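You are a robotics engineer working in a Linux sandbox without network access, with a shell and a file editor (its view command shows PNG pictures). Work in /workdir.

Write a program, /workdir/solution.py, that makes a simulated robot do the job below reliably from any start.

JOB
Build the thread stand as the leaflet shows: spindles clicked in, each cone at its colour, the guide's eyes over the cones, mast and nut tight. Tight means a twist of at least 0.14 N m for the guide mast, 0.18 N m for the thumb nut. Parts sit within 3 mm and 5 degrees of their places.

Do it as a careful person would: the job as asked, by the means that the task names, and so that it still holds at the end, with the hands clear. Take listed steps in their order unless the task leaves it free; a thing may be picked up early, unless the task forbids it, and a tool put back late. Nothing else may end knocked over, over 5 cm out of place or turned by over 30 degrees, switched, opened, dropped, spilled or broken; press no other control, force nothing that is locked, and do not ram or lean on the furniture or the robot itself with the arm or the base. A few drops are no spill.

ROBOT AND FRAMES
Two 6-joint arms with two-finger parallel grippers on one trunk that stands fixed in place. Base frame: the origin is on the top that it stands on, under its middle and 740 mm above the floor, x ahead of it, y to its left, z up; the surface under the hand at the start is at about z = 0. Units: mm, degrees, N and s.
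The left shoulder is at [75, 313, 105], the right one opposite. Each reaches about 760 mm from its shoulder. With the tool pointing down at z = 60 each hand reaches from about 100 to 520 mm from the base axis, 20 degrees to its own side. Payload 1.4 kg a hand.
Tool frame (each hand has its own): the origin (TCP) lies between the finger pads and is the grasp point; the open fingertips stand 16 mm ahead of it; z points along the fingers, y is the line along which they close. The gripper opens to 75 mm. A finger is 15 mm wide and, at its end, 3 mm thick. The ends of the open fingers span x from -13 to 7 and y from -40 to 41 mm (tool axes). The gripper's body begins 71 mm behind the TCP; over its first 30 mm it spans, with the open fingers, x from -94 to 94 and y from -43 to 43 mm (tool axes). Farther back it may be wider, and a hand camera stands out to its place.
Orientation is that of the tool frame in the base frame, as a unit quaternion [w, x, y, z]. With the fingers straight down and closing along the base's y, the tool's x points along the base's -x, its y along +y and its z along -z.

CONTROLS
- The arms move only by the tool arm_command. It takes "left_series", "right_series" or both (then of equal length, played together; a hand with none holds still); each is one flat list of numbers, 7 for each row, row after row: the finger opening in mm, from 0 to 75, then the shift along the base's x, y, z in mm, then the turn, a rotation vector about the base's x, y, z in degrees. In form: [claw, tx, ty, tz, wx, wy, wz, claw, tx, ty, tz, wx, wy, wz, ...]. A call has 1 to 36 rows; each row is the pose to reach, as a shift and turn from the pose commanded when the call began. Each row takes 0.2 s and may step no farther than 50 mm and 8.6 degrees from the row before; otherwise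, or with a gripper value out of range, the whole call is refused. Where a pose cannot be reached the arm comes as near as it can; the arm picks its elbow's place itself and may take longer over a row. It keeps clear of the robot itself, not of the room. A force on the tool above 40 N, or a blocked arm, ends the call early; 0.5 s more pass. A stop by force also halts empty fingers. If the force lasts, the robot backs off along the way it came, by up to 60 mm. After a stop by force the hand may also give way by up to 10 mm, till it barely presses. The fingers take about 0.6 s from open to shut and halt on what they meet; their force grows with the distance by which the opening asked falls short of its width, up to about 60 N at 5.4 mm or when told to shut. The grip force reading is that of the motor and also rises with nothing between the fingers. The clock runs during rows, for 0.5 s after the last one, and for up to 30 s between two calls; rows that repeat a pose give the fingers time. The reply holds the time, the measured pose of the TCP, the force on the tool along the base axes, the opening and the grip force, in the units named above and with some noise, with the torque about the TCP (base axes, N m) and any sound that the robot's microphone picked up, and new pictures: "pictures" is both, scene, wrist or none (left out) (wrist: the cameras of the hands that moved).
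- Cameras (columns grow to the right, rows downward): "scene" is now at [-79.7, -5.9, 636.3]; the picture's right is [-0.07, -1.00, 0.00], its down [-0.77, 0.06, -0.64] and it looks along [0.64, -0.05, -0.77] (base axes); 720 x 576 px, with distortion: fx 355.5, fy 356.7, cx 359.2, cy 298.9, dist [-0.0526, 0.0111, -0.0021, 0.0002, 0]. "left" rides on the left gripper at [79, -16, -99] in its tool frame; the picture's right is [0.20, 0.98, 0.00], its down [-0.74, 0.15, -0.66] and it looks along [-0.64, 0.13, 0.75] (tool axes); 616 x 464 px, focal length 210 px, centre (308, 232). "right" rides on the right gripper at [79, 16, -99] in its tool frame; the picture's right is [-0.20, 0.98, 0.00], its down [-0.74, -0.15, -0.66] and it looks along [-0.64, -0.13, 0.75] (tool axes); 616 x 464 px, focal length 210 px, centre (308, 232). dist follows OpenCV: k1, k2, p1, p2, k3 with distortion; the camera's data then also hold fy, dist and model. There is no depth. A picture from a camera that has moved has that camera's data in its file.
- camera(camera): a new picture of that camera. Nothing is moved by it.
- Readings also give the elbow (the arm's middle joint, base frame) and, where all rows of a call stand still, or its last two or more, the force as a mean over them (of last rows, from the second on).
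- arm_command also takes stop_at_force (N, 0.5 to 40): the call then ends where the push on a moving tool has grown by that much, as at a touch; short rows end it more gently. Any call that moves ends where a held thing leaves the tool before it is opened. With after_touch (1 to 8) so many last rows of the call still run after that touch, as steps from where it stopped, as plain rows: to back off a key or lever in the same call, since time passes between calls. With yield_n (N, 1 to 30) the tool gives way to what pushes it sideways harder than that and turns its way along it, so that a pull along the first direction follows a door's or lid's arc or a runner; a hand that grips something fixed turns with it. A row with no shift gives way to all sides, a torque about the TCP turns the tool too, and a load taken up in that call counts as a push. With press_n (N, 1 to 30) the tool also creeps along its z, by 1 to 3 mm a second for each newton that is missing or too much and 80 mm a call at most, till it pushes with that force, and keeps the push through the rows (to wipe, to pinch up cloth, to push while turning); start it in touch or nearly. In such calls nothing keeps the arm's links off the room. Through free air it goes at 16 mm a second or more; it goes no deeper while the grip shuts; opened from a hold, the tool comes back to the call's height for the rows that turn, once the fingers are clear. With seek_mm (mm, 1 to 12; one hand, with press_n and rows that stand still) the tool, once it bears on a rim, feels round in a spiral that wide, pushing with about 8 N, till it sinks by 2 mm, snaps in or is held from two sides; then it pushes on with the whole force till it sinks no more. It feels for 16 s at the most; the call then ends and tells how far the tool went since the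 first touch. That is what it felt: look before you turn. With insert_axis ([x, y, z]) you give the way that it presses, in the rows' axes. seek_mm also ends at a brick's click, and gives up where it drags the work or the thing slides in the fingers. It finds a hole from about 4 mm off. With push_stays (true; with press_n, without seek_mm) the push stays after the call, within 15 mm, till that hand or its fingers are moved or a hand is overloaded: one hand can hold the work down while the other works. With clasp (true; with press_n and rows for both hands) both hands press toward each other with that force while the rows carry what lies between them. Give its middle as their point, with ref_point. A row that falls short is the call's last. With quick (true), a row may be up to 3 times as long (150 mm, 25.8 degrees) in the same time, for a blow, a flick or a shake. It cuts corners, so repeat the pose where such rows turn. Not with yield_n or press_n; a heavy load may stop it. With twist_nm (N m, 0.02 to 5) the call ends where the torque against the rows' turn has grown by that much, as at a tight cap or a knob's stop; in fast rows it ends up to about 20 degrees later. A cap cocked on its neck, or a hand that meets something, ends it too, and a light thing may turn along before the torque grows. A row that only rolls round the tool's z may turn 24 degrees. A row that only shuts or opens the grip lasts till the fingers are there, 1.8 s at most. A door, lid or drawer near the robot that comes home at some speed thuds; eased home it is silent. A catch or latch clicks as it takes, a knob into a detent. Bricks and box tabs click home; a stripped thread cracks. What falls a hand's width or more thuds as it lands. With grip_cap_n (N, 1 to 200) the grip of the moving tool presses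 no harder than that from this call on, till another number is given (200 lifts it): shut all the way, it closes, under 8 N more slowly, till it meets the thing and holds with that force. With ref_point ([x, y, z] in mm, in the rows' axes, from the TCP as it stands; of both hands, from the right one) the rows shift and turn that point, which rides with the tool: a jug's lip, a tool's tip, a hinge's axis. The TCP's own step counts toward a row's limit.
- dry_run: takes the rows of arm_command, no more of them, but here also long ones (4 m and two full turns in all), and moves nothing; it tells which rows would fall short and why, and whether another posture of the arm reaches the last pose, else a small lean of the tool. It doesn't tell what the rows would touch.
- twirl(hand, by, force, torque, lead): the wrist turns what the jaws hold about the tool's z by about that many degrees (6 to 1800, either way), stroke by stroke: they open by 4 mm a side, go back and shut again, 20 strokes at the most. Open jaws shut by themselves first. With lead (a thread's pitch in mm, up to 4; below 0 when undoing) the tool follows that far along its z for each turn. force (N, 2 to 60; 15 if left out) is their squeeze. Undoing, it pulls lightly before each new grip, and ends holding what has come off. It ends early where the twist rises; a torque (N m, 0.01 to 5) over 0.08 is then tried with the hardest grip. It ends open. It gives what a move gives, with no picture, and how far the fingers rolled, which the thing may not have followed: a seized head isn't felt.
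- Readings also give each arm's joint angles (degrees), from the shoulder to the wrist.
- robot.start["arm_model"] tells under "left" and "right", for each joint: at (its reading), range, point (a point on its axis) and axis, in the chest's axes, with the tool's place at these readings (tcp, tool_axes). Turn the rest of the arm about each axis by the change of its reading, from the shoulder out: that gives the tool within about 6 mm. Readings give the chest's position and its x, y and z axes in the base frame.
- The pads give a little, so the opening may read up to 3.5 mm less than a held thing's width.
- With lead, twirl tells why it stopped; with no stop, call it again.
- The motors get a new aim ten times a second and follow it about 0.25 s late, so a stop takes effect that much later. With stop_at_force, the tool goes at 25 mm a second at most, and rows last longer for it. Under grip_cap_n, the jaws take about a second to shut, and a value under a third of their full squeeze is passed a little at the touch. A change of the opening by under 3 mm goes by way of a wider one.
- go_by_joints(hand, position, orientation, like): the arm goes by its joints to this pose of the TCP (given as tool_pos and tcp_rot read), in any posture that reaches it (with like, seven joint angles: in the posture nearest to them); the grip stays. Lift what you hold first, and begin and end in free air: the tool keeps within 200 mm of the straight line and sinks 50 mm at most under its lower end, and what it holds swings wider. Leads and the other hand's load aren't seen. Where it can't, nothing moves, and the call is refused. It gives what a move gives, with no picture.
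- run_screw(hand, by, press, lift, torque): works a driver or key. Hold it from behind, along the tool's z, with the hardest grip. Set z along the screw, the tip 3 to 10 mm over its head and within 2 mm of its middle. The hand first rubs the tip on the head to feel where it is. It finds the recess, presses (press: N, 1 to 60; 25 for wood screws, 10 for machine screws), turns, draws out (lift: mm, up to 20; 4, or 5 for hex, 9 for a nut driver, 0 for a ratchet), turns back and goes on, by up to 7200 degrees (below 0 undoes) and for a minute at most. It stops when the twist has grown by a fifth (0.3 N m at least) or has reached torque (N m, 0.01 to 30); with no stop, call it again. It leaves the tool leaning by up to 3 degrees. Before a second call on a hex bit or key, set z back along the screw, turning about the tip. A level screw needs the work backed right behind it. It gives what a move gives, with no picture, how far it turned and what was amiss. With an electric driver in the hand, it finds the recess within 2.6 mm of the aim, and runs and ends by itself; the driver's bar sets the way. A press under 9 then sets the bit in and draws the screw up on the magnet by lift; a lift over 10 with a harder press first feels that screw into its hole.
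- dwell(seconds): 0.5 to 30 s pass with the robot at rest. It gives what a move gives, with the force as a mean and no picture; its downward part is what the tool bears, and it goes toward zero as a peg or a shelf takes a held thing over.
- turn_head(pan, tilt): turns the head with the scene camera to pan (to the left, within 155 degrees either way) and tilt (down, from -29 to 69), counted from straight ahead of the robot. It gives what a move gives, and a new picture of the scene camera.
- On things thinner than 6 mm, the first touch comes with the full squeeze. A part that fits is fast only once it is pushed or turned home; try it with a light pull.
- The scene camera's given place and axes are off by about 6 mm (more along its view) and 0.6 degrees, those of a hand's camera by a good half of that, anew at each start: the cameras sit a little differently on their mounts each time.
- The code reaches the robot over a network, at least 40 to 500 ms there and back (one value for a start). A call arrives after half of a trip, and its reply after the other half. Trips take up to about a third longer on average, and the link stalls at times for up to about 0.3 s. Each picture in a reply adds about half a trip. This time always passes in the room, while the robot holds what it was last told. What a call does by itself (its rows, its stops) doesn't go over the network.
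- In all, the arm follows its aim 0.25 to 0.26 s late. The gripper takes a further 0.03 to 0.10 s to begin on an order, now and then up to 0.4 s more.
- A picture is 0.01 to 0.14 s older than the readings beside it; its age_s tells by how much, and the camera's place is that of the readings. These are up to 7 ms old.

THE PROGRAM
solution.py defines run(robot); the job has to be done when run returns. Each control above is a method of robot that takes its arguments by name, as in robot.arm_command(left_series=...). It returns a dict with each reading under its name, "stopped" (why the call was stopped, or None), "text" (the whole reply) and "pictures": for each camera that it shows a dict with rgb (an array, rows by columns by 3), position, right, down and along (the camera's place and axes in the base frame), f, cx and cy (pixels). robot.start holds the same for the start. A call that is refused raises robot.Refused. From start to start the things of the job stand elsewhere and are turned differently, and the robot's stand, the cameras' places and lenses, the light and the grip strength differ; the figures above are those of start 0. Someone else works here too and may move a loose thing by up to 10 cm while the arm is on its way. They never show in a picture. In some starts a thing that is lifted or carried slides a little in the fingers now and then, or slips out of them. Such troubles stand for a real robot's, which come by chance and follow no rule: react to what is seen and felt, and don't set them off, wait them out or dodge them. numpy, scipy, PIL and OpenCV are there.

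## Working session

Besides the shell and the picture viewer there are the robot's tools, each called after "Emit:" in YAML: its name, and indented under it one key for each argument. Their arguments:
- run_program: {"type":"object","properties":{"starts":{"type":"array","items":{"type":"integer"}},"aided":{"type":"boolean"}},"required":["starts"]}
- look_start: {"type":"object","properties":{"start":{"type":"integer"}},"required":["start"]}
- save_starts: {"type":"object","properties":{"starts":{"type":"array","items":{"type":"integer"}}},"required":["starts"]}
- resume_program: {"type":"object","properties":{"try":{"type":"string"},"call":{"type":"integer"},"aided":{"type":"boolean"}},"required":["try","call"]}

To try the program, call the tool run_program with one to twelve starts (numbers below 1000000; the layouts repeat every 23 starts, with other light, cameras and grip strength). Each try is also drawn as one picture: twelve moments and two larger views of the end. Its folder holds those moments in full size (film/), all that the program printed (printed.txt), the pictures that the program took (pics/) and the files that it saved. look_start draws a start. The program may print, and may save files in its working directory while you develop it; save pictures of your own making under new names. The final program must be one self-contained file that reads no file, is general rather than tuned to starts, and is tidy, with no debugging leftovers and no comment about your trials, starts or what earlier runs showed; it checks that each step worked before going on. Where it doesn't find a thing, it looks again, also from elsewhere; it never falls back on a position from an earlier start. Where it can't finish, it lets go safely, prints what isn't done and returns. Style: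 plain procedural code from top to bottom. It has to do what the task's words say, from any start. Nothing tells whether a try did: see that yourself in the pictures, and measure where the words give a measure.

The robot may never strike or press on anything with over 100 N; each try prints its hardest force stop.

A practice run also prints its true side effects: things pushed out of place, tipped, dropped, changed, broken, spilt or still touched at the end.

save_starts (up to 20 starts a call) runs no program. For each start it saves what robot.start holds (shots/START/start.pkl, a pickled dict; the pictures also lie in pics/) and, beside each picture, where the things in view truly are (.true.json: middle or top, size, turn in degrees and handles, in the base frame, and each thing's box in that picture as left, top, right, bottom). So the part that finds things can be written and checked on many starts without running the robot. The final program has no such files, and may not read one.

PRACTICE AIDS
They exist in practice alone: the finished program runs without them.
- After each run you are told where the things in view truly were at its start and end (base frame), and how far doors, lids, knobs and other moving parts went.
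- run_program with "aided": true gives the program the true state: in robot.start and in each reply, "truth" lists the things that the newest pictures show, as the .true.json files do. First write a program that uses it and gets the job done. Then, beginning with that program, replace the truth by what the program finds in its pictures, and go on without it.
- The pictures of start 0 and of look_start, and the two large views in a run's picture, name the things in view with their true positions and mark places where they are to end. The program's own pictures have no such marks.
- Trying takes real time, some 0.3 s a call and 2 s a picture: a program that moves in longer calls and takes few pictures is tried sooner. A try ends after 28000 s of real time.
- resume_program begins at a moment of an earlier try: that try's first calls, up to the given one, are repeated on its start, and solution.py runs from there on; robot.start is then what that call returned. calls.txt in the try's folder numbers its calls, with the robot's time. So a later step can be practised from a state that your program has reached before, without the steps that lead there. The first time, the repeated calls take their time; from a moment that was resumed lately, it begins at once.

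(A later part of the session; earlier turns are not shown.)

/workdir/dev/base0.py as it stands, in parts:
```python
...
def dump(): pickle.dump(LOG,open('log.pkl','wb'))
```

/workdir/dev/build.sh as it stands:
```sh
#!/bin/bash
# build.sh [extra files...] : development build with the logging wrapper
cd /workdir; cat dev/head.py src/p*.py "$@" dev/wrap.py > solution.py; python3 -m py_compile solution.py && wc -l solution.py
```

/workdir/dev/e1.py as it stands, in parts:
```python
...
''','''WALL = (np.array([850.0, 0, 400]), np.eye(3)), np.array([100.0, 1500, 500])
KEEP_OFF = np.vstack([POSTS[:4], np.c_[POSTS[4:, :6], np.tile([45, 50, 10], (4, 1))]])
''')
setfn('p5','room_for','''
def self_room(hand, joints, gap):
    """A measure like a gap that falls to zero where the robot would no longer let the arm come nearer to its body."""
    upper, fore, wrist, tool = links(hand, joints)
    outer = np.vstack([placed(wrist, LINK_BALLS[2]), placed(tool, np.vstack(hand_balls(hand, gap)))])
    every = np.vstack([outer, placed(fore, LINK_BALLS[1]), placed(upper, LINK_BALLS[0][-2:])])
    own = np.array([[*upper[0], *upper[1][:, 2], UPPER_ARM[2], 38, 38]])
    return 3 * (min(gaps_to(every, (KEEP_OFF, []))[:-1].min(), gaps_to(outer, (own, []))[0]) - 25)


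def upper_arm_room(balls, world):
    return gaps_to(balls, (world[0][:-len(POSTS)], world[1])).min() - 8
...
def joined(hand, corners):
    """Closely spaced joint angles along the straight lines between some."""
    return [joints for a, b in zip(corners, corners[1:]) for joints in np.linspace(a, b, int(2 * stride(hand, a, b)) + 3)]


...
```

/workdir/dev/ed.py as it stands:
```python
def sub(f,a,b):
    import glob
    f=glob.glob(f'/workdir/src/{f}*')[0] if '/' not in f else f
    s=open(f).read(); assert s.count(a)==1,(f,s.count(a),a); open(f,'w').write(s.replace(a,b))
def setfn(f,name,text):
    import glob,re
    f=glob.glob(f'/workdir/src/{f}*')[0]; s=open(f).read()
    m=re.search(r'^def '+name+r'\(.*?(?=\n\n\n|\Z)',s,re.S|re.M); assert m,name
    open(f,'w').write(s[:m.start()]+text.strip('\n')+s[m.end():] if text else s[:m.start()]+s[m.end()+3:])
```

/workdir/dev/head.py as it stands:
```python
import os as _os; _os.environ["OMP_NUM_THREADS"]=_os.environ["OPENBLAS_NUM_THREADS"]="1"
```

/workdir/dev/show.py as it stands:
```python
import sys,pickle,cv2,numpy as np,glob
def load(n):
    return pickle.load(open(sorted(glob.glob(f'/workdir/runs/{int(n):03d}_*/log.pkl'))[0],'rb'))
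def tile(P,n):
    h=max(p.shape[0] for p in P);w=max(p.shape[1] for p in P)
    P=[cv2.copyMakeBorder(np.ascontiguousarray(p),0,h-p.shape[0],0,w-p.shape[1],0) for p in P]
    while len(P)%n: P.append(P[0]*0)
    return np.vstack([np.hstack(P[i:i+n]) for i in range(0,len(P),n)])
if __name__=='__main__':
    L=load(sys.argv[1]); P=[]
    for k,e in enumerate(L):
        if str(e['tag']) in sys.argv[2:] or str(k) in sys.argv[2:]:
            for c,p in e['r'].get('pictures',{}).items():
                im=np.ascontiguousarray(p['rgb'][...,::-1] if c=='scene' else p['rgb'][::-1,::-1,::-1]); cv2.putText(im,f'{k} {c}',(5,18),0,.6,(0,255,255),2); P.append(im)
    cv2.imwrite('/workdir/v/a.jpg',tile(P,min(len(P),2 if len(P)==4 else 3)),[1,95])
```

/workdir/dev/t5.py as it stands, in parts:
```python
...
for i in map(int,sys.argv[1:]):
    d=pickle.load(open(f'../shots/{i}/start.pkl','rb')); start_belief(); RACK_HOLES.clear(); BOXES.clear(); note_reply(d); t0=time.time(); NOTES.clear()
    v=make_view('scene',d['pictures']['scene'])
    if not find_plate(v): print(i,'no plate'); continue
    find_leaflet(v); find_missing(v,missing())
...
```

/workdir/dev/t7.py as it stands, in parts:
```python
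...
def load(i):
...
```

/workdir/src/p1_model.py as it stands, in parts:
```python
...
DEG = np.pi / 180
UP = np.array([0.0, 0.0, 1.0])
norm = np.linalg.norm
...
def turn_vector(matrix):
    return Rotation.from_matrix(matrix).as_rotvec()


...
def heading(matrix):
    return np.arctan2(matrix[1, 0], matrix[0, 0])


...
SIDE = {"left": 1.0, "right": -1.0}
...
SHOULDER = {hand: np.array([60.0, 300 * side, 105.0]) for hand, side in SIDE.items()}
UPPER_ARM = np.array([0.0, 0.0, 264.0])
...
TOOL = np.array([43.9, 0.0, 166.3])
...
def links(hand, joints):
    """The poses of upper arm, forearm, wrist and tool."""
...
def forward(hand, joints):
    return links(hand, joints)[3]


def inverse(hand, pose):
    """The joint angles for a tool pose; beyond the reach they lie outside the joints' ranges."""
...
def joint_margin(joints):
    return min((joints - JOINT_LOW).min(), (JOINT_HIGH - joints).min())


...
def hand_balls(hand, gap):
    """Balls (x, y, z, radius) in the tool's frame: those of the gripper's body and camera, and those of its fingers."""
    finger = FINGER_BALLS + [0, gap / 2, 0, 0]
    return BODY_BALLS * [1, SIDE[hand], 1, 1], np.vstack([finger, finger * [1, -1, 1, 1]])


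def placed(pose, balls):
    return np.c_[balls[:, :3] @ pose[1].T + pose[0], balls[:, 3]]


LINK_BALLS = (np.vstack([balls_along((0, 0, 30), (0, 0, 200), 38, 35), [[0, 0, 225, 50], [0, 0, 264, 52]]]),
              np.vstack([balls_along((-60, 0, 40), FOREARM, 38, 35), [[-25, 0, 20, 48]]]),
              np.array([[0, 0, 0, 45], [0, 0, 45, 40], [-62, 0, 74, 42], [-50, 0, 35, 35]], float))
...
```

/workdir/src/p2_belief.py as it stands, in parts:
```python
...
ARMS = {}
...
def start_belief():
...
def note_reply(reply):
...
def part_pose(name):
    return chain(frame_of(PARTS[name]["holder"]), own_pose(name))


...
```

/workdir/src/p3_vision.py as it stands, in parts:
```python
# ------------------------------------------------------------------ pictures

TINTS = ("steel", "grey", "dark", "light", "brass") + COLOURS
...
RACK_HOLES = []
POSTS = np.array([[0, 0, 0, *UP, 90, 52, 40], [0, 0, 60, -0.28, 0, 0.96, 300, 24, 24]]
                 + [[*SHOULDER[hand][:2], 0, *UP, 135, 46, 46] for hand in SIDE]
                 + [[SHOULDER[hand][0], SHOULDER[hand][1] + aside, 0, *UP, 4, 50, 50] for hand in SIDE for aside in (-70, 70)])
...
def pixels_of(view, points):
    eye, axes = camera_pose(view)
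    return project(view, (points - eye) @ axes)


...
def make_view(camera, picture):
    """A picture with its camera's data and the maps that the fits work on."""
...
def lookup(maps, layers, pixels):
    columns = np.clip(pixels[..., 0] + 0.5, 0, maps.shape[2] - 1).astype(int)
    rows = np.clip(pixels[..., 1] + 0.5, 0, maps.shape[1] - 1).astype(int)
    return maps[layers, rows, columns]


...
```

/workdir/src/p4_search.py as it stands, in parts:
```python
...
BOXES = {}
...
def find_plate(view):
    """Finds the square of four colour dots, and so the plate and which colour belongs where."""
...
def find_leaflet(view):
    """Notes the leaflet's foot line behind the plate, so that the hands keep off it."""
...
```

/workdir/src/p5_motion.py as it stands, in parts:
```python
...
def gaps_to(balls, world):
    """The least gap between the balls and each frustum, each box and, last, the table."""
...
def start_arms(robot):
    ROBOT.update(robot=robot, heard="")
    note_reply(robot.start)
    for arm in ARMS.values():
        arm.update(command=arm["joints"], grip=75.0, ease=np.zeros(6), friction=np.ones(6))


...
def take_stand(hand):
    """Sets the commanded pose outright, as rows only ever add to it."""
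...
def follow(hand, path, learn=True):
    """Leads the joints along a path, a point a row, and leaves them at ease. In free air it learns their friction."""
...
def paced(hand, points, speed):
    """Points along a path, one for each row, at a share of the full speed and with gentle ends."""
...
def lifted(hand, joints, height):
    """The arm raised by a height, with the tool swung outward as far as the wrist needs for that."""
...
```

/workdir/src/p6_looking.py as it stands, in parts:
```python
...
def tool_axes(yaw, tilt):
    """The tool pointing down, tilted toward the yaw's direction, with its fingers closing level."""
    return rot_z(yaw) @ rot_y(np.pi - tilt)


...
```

```bash
cd /workdir/dev; python3 - <<'E'
import json,glob,numpy as np
for i in range(23):
    S=set()
    for j in (i,i+23):
      for f in glob.glob(f'/workdir/shots/{j}/**/*.true.json',recursive=True):
        d=json.load(open(f)); d=d if isinstance(d,list) else d.get('things',d)
        for t in d:
            p=[v for k,v in t.items() if 'middle' in k or k.startswith('top')]
            if p: S.add((t['name'].split()[-1],*np.round(p[0][:2]).astype(int).tolist()))
    print(i,len(S),[(s,round(min(np.hypot(s[1]-60,abs(s[2])-300),np.hypot(s[1],s[2])))) for s in S if np.hypot(s[1]-60,abs(s[2])-300)<165 or np.hypot(s[1],s[2])<125 or s[1]>590])
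E
```

```text
0 0 []
1 0 []
2 0 []
3 0 []
4 0 []
5 0 []
6 0 []
7 0 []
8 0 []
9 0 []
10 0 []
11 0 []
12 0 []
13 0 []
14 0 []
15 0 []
16 0 []
17 0 []
18 0 []
19 0 []
20 0 []
21 0 []
22 0 []
```

```bash
cd /workdir/dev; f=$(find ../shots/3 -name '*.true.json' | head -1); head -c 400 $f; python3 - <<'E'
import json,glob,numpy as np
for i in range(23):
    S=set()
    for j in (i,i+23):
      for f in glob.glob(f'/workdir/shots/{j}/**/*.true.json',recursive=True):
        d=json.load(open(f)); d=d if isinstance(d,list) else d.get('things',d)
        for t in d:
            p=[v for k,v in t.items() if isinstance(v,list) and len(v)==3]
            if p: S.add((t['name'].split()[-1],*np.round(p[0][:2]).astype(int).tolist()))
    print(i,len(S),[(s,round(min(np.hypot(s[1]-60,abs(s[2])-300),np.hypot(s[1],s[2])))) for s in S if np.hypot(s[1]-60,abs(s[2])-300)<165 or np.hypot(s[1],s[2])<125 or s[1]>590])
E
```

```text
{"time_s": 0.0, "things": [{"name": "felt pad", "centre": [382.0, 272.0, 5.0], "size": [56.0, 53.0, 10.0], "yaw": 51.0, "tilt": 0, "foot_top_z": [0.0, 10.0], "box": [233, 269, 258, 290]}, {"name": "cone adapter", "centre": [488.0, 552.0, 17.0], "size": [35.0, 35.0, 34.0], "yaw": -120.0, "tilt": 0, "foot_top_z": [0.0, 34.0], "box": [137, 235, 156, 254]}, {"name": "red overlock cone", "centre": [4560 16 []
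1 16 [(('adapter', 150, 263), 97)]
2 16 [(('cone', 625, -269), 566), (('adapter', 138, 239), 99)]
3 16 [(('pad', 160, 287), 101), (('pad', 628, 315), 568)]
4 16 [(('pad', 131, 423), 142)]
5 16 [(('pad', 183, 233), 140)]
6 18 [(('pad', 160, 406), 146)]
7 16 [(('pad', 172, 303), 112)]
8 16 [(('cone', 597, -312), 537), (('pad', 157, 200), 139), (('pad', 615, 334), 556)]
9 16 [(('pad', 150, 177), 152)]
10 16 [(('cone', 598, -444), 557), (('cone', 602, -313), 542), (('adapter', 175, 200), 152)]
11 16 [(('cone', 598, -312), 538)]
12 16 [(('pad', 90, 164), 139), (('pad', 114, 20), 116)]
13 16 []
14 16 [(('adapter', 616, 445), 575)]
15 16 [(('pad', 138, 444), 164)]
16 16 []
17 16 [(('cone', 603, -165), 560)]
18 16 [(('pad', 158, 269), 103)]
19 16 [(('adapter', 158, 316), 99), (('pad', 172, 420), 164)]
20 16 [(('adapter', 144, 360), 103)]
21 16 []
22 16 [(('pad', 623, 372), 568), (('pad', 169, 250), 120)]
```

```bash
cd /workdir/dev; cat > e_dry.py <<'E'


def run(robot):
    start_belief(); start_arms(robot)
    rng = np.random.default_rng(2)
    data = []
    for hand in SIDE:
        joints = ARMS[hand]["joints"]
        follow(hand, paced(hand, joined(hand, [lifted(hand, joints, height) for height in range(0, 181, 30)] + [np.r_[0, FOLDED]]), 1.0), learn=False)
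        take_stand(hand)
    for n in range(900):
        hand = "left" if n % 3 else "right"
        start = forward(hand, ARMS[hand]["command"])
        while True:
            r, a, z = rng.uniform(80, 230), SIDE[hand] * rng.uniform(-110, 80) * DEG, rng.choice([18, 18, 25, 90])
            yaw, tilt, gap = a + rng.uniform(-100, 100) * DEG, rng.uniform(-45, 50) * DEG, float(rng.choice([50, 75]))
            pose = (SHOULDER[hand] * [1, 1, 0] + [r * np.cos(a), r * np.sin(a), z], tool_axes(yaw, tilt))
            q = inverse(hand, pose)
            if joint_margin(q) < 3 * DEG or abs(q[0]) > 115 * DEG or norm((pose[0] - pose[1] @ TOOL - SHOULDER[hand])[:2]) < 60: continue
            if -10 < self_room(hand, q, gap) / 3 + 25 < 36: break
        series = []
        mid = np.array([q[0], 0.1, 1.6, 1.2, q[4], q[5]])
        for joints in [*np.linspace(ARMS[hand]["command"], mid, 6)[1:], *[lifted(hand, q, h) for h in (120, 60, 30, 0)]]:
            place, axes = forward(hand, joints)
            series += [gap, *(place - start[0]), *(turn_vector(axes @ start[1].T) / DEG)]
        try: text = robot.dry_run(**{hand + "_series": [float(x) for x in series]})["text"]
        except robot.Refused as x: text = "REFUSED " + str(x)
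        data.append((hand, q, gap, text))
    import pickle; pickle.dump(data, open("dry.pkl", "wb"))
E
./build.sh dev/e_dry.py
```

```text
1782 solution.py
```

Emit:
run_program:
  starts: [0]

```text
start 0: the program ran to its end; ended at 342 s after 904 calls; force stops 0; side effects: none; picture: runs/016_start0/film.png
truly, at the start (base frame, mm): felt pad middle [177.0, 162.0, 5.0], turned -60.0 degrees; cone adapter middle [363.0, 368.0, 17.0], turned -119.0 degrees; red overlock cone middle [565.0, -216.0, 53.0], turned 169.0 degrees; felt pad middle [279.0, 229.0, 5.0], turned -56.0 degrees; cone adapter middle [436.0, 359.0, 17.0], turned 91.0 degrees; blue overlock cone middle [396.0, -340.0, 53.0], turned -42.0 degrees; felt pad middle [514.0, 158.0, 5.0], turned 83.0 degrees; cone adapter middle [521.0, 513.0, 17.0], turned -22.0 degrees; yellow overlock cone middle [535.0, -307.0, 53.0], turned 134.0 degrees; felt pad middle [399.0, 257.0, 5.0], turned 137.0 degrees; cone adapter middle [347.0, 444.0, 17.0], turned 1.0 degrees; green overlock cone middle [444.0, -235.0, 53.0], turned 74.0 degrees; thread guide middle [202.0, -180.0, 8.0], turned -75.0 degrees; spindle middle [501.0, 382.0, 62.0], turned -91.0 degrees; spindle middle [500.0, 338.0, 62.0], turned -91.0 degrees; spindle middle [499.0, 294.0, 62.0], turned -91.0 degrees
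truly, at the end (base frame, mm): felt pad middle [177.0, 162.0, 5.0], turned -60.0 degrees; cone adapter middle [363.0, 368.0, 17.0], turned -119.0 degrees; red overlock cone middle [565.0, -216.0, 53.0], turned 169.0 degrees; felt pad middle [279.0, 229.0, 5.0], turned -56.0 degrees; cone adapter middle [436.0, 359.0, 17.0], turned 91.0 degrees; blue overlock cone middle [396.0, -340.0, 53.0], turned -42.0 degrees; felt pad middle [514.0, 158.0, 5.0], turned 83.0 degrees; cone adapter middle [521.0, 513.0, 17.0], turned -22.0 degrees; yellow overlock cone middle [535.0, -307.0, 53.0], turned 134.0 degrees; felt pad middle [399.0, 257.0, 5.0], turned 137.0 degrees; cone adapter middle [347.0, 444.0, 17.0], turned 1.0 degrees; green overlock cone middle [444.0, -235.0, 53.0], turned 74.0 degrees; thread guide middle [202.0, -180.0, 8.0], turned -75.0 degrees; spindle middle [501.0, 382.0, 62.0], turned -91.0 degrees; spindle middle [500.0, 338.0, 62.0], turned -91.0 degrees; spindle middle [499.0, 294.0, 62.0], turned -91.0 degrees
calls 905 cpu 4 real 441
```

```bash
cd /workdir/dev; cat > t9.py <<'E'
from lib import *
import pickle,re
from scipy.optimize import least_squares
start_belief()
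D=pickle.load(open('../runs/016_start0/dry.pkl','rb'))
S=[]
for hand,q,gap,t in D:
    if 'every row' in t: y=0
    elif re.search(r'short: row (7, )?(8, )?9 \(row \d: the arm would meet',t): y=1
    else: continue
    upper, fore, wrist, tool = links(hand, q); body,fin=hand_balls(hand,gap)
    S.append((hand,q,gap,y,upper,placed(tool,np.vstack([body,fin])),np.r_[np.zeros(len(body)-1,int),1,np.full(len(fin),2)],t))
Y=np.array([s[3] for s in S]); print(len(S),Y.sum())
def model(p,full=False):
    out=[]
    for hand,q,gap,y,upper,balls,g,t in S:
        sx,sy=SHOULDER[hand][:2]
        F=np.array([[sx,sy,0,*UP,p[0],p[1],p[2]],*[[sx,sy+a*p[3],0,*UP,p[4],p[5],p[6]] for a in (-1,1)],[*upper[0],*upper[1][:,2],264,p[7],p[8]],[*(upper[0]-p[9]*upper[1][:,1]),*upper[1][:,1],2*p[9],p[10],p[10]],[0,0,0,*UP,p[11],p[12],p[13]],[0,0,60,-.28,0,.96,300,p[14],p[14]]])
        b=balls.copy(); b[:,3]+=np.array([0,p[15],p[16]])[g]
        G=gaps_to(b,(F,[]))[:-1]; out.append(G if full else G.min())
    return np.array(out)-20
p0=np.array([100,46,40,70,45,50,10,30,25,40,40,90,45,35,15,-3,0.])
def res(p):
    m=model(p)*(1-2*Y); return np.r_[np.sqrt(np.log1p(np.exp(-m/1.5))),(p-p0)/25]
r=least_squares(res,p0,diff_step=None,x_scale=5,max_nfev=25,loss='soft_l1'); print(r.x.round())
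G=model(r.x,True); m=G.min(1)
print('fail but model clear:',np.sort(m[Y==1])[::-1][:25].round()); print('ok but model blocked',np.sort(m[Y==0])[:25].round())
print(np.bincount(G[Y==1].argmin(1)))
for i in np.argsort(-m*(Y==1))[:8]: print(S[i][0],np.round(S[i][1]/DEG),S[i][2],G[i].round(),S[i][-1][28:110])
old=np.array([self_room(s[0],s[1],s[2])/3 for s in S]); print('old',np.sort(old[Y==1])[::-1][:12].round(),(old[Y==0]<0).sum(),(m[Y==0]<0).sum())
E
time python3 t9.py
```

```text
777 339
[104.  58.  59.  71.  58.  35.  33.  35.  12.  18.  36.  78.  68.   2.  10. -13. -10.]
fail but model clear: [11.  9.  7.  7.  6.  6.  6.  6.  6.  5.  5.  5.  4.  4.  4.  4.  3.  3.  3.  3.  2.  2.  2.  2.  1.]
ok but model blocked [-14. -13. -13. -11. -10.  -7.  -7.  -5.  -4.  -4.  -4.  -4.  -4.  -3.  -3.  -3.  -2.  -2.  -2.  -2.  -2.  -2.  -2.  -1.  -1.]
[170  55  61  19  30   4]
left [-83.   1. 135.  62. -12.  34.] 50.0 [ 47.  11. 135.  43.  47.  67.  73.] row 9 (row 9: the arm would meet the robot's body; short by 9.0 mm and 0.0 degrees
left [-80. -21. 144.  55.   7.  69.] 50.0 [ 33.   9. 133.  41.  36.  71.  67.] row 9 (row 9: the arm would meet the robot's body; short by 7.0 mm and 0.0 degrees
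right [ 53.  -2. 138.  60.   6. -22.] 75.0 [ 20. 101.  13.   7.   9. 120. 136.]  row 9 (row 9: the arm would meet the robot's body; short by 9.0 mm and 0.0 degree
left [ 49. -14. 131.  80.   8. -24.] 50.0 [  7.  88.  29.  17.  12. 337. 320.] row 9 (row 9: the arm would meet the robot's body; short by 32.0 mm and 7.0 degree
right [  1.  12. 138.  67. -18.  23.] 50.0 [  6.  68.  11.  31.  29. 179. 227.]  row 7, 8, 9 (row 7: the arm would meet the robot's body; short by 32.0 mm and 22.
left [-46. -32. 151.  52.  13.  53.] 50.0 [  9.   6.  64.  24.  12. 149. 144.] row 9 (row 9: the arm would meet the robot's body; short by 13.0 mm and 0.0 degree
right [ 69. -35. 136.  76.  -5. -54.] 50.0 [  6. 108.   7.  11.   8. 151. 135.]  row 9 (row 9: the arm would meet the robot's body; short by 14.0 mm and 0.0 degre
left [-70.   5. 137.  63. -13.  27.] 50.0 [ 28.   6. 110.  25.  32.  85. 106.] row 9 (row 9: the arm would meet the robot's body; short by 18.0 mm and 0.0 degree
old [6. 6. 5. 4. 4. 2. 2. 2. 1. 1. 1. 1.] 261 30
real	0m17.253s
user	0m18.921s
sys	0m0.089s
```

```bash
cd /workdir/dev; python3 - <<'E'
from ed import *
sub('p5','''KEEP_OFF = np.vstack([POSTS[:4], np.c_[POSTS[4:, :6], np.tile([45, 50, 10], (4, 1))]])''','''KEEP_OFF = np.c_[POSTS[:, :6], [(85, 65, 35), (300, 24, 24)] + [(108, 58, 58)] * 2 + [(58, 38, 36)] * 4]''')
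setfn('p5','self_room','''
def self_room(hand, joints, gap):
    """A measure like a gap that falls to zero where the robot would no longer let the arm come nearer to its body."""
    (upper, fore, wrist, tool), (body, fingers) = links(hand, joints), hand_balls(hand, gap)
    body[body[:, 0] < 0, 3] += 10
    outer = np.vstack([placed(wrist, LINK_BALLS[2]), placed(tool, np.vstack([body, fingers]))])
    every = np.vstack([outer, placed(fore, LINK_BALLS[1]), placed(upper, LINK_BALLS[0][-2:])])
    own = np.array([[*upper[0], *upper[1][:, 2], UPPER_ARM[2], 36, 16]])
    return 3 * (min(gaps_to(every, (KEEP_OFF, []))[:-1].min(), gaps_to(outer, (own, []))[0]) - 11)
''')
E
cat > t11.py <<'E'
exec(open('lib.py').read())
P=[]
for i in range(23):
    d=pickle.load(open(f'../shots/{i}/start.pkl','rb')); start_belief(); RACK_HOLES.clear(); BOXES.clear(); note_reply(d)
    v=make_view('scene',d['pictures']['scene'])
    if not find_plate(v): print(i,'no plate'); continue
    centre = part_pose("plate")[0]
    grid = np.mgrid[125:500:4, -300:301:10, 0:1].T[0] + [*centre[:2], 0]
    paper = lookup(v["tints"], TINTS.index("grey"), pixels_of(v, grid))
    runs = np.lib.stride_tricks.sliding_window_view(paper, 8, axis=1).min(2) > 0.4
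    feet = grid[np.arange(len(grid)), runs.argmax(1)][runs.any(1)]-centre
    find_leaflet(v); (m,ax),h=BOXES['leaflet']; foot=m-ax@[20,0,150]
    inl=abs((feet+centre-foot)@np.cross(ax[:,1],UP))<10
    print(i,(foot-centre).round(),round(heading(ax)/DEG),feet[inl,1].min().round(),feet[inl,1].max().round(),round(heading(part_pose('plate')[1])/DEG))
E
python3 t11.py;  export OMP_NUM_THREADS=1; (python3 t7.py 1 2 6 8 18 20 > /tmp/a.txt & python3 t7.py 3 7 13 19 22 > /tmp/b.txt; wait); sort -n /tmp/a.txt /tmp/b.txt
```

```text
0 [254.   0. -17.] 3 -190.0 220.0 0
1 [226.   0. -17.] -3 -290.0 130.0 0
2 [269.   0. -17.] 0 -270.0 240.0 0
3 [264.   0. -17.] -3 -210.0 210.0 0
4 [269.   0. -17.] 0 -240.0 170.0 0
5 [254.   0. -17.] 6 -220.0 190.0 1
6 [230.   0. -17.] 3 -270.0 150.0 0
7 [258.   0. -17.] -3 -300.0 250.0 0
8 [236.   0. -17.] -6 -290.0 240.0 0
9 [246.   0. -17.] 3 -230.0 170.0 0
10 [253.   0. -17.] 0 -150.0 210.0 0
11 [253.   0. -17.] 3 -200.0 200.0 0
12 [236.   0. -17.] 3 -240.0 260.0 0
13 [264.   0. -17.] -3 -80.0 220.0 0
14 [230.   0. -17.] 3 -210.0 190.0 0
15 [261.   0. -17.] 0 -160.0 250.0 0
16 [265.   0. -17.] -3 -230.0 190.0 0
17 [265.   0. -17.] 0 -200.0 220.0 0
18 [253.   0. -17.] 0 -230.0 190.0 0
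19 [257.   0. -17.] 0 -210.0 210.0 0
20 [261.   0. -17.] 7 -120.0 110.0 0
21 [261.   0. -17.] 0 -250.0 170.0 0
22 [267.   0. -17.] -3 -290.0 110.0 0
1 pa:L20/7 ad:L20/7 ad:L-30/7 11
2 ad:L-10/9 13
3 pa:L40/11 ad:L20/7 11
6 7
7 pa:L-30/8 nu:R0/5[ 178. -325.]>[ 390. -340.]R40/0 11
8 ad:L20/8[330. 296.]>[150.  60.]R40/4 nu:R-10/7[ 158. -310.]>[150. -60.]L40/0 19
13 ad:L30/8[482. 553.]>[290. 500.]L10/3 ye:L40/12 12
18 pa:L-30/8 10
19 sp:NONE[599.  -5.] sp:NONE[643.  -7.] sp:NONE[706.  -9.] 19
20 ad:L40/8[504. 411.]>[330. 500.]L10/3 12
22 pa:NONE[625. 373.] 13
```

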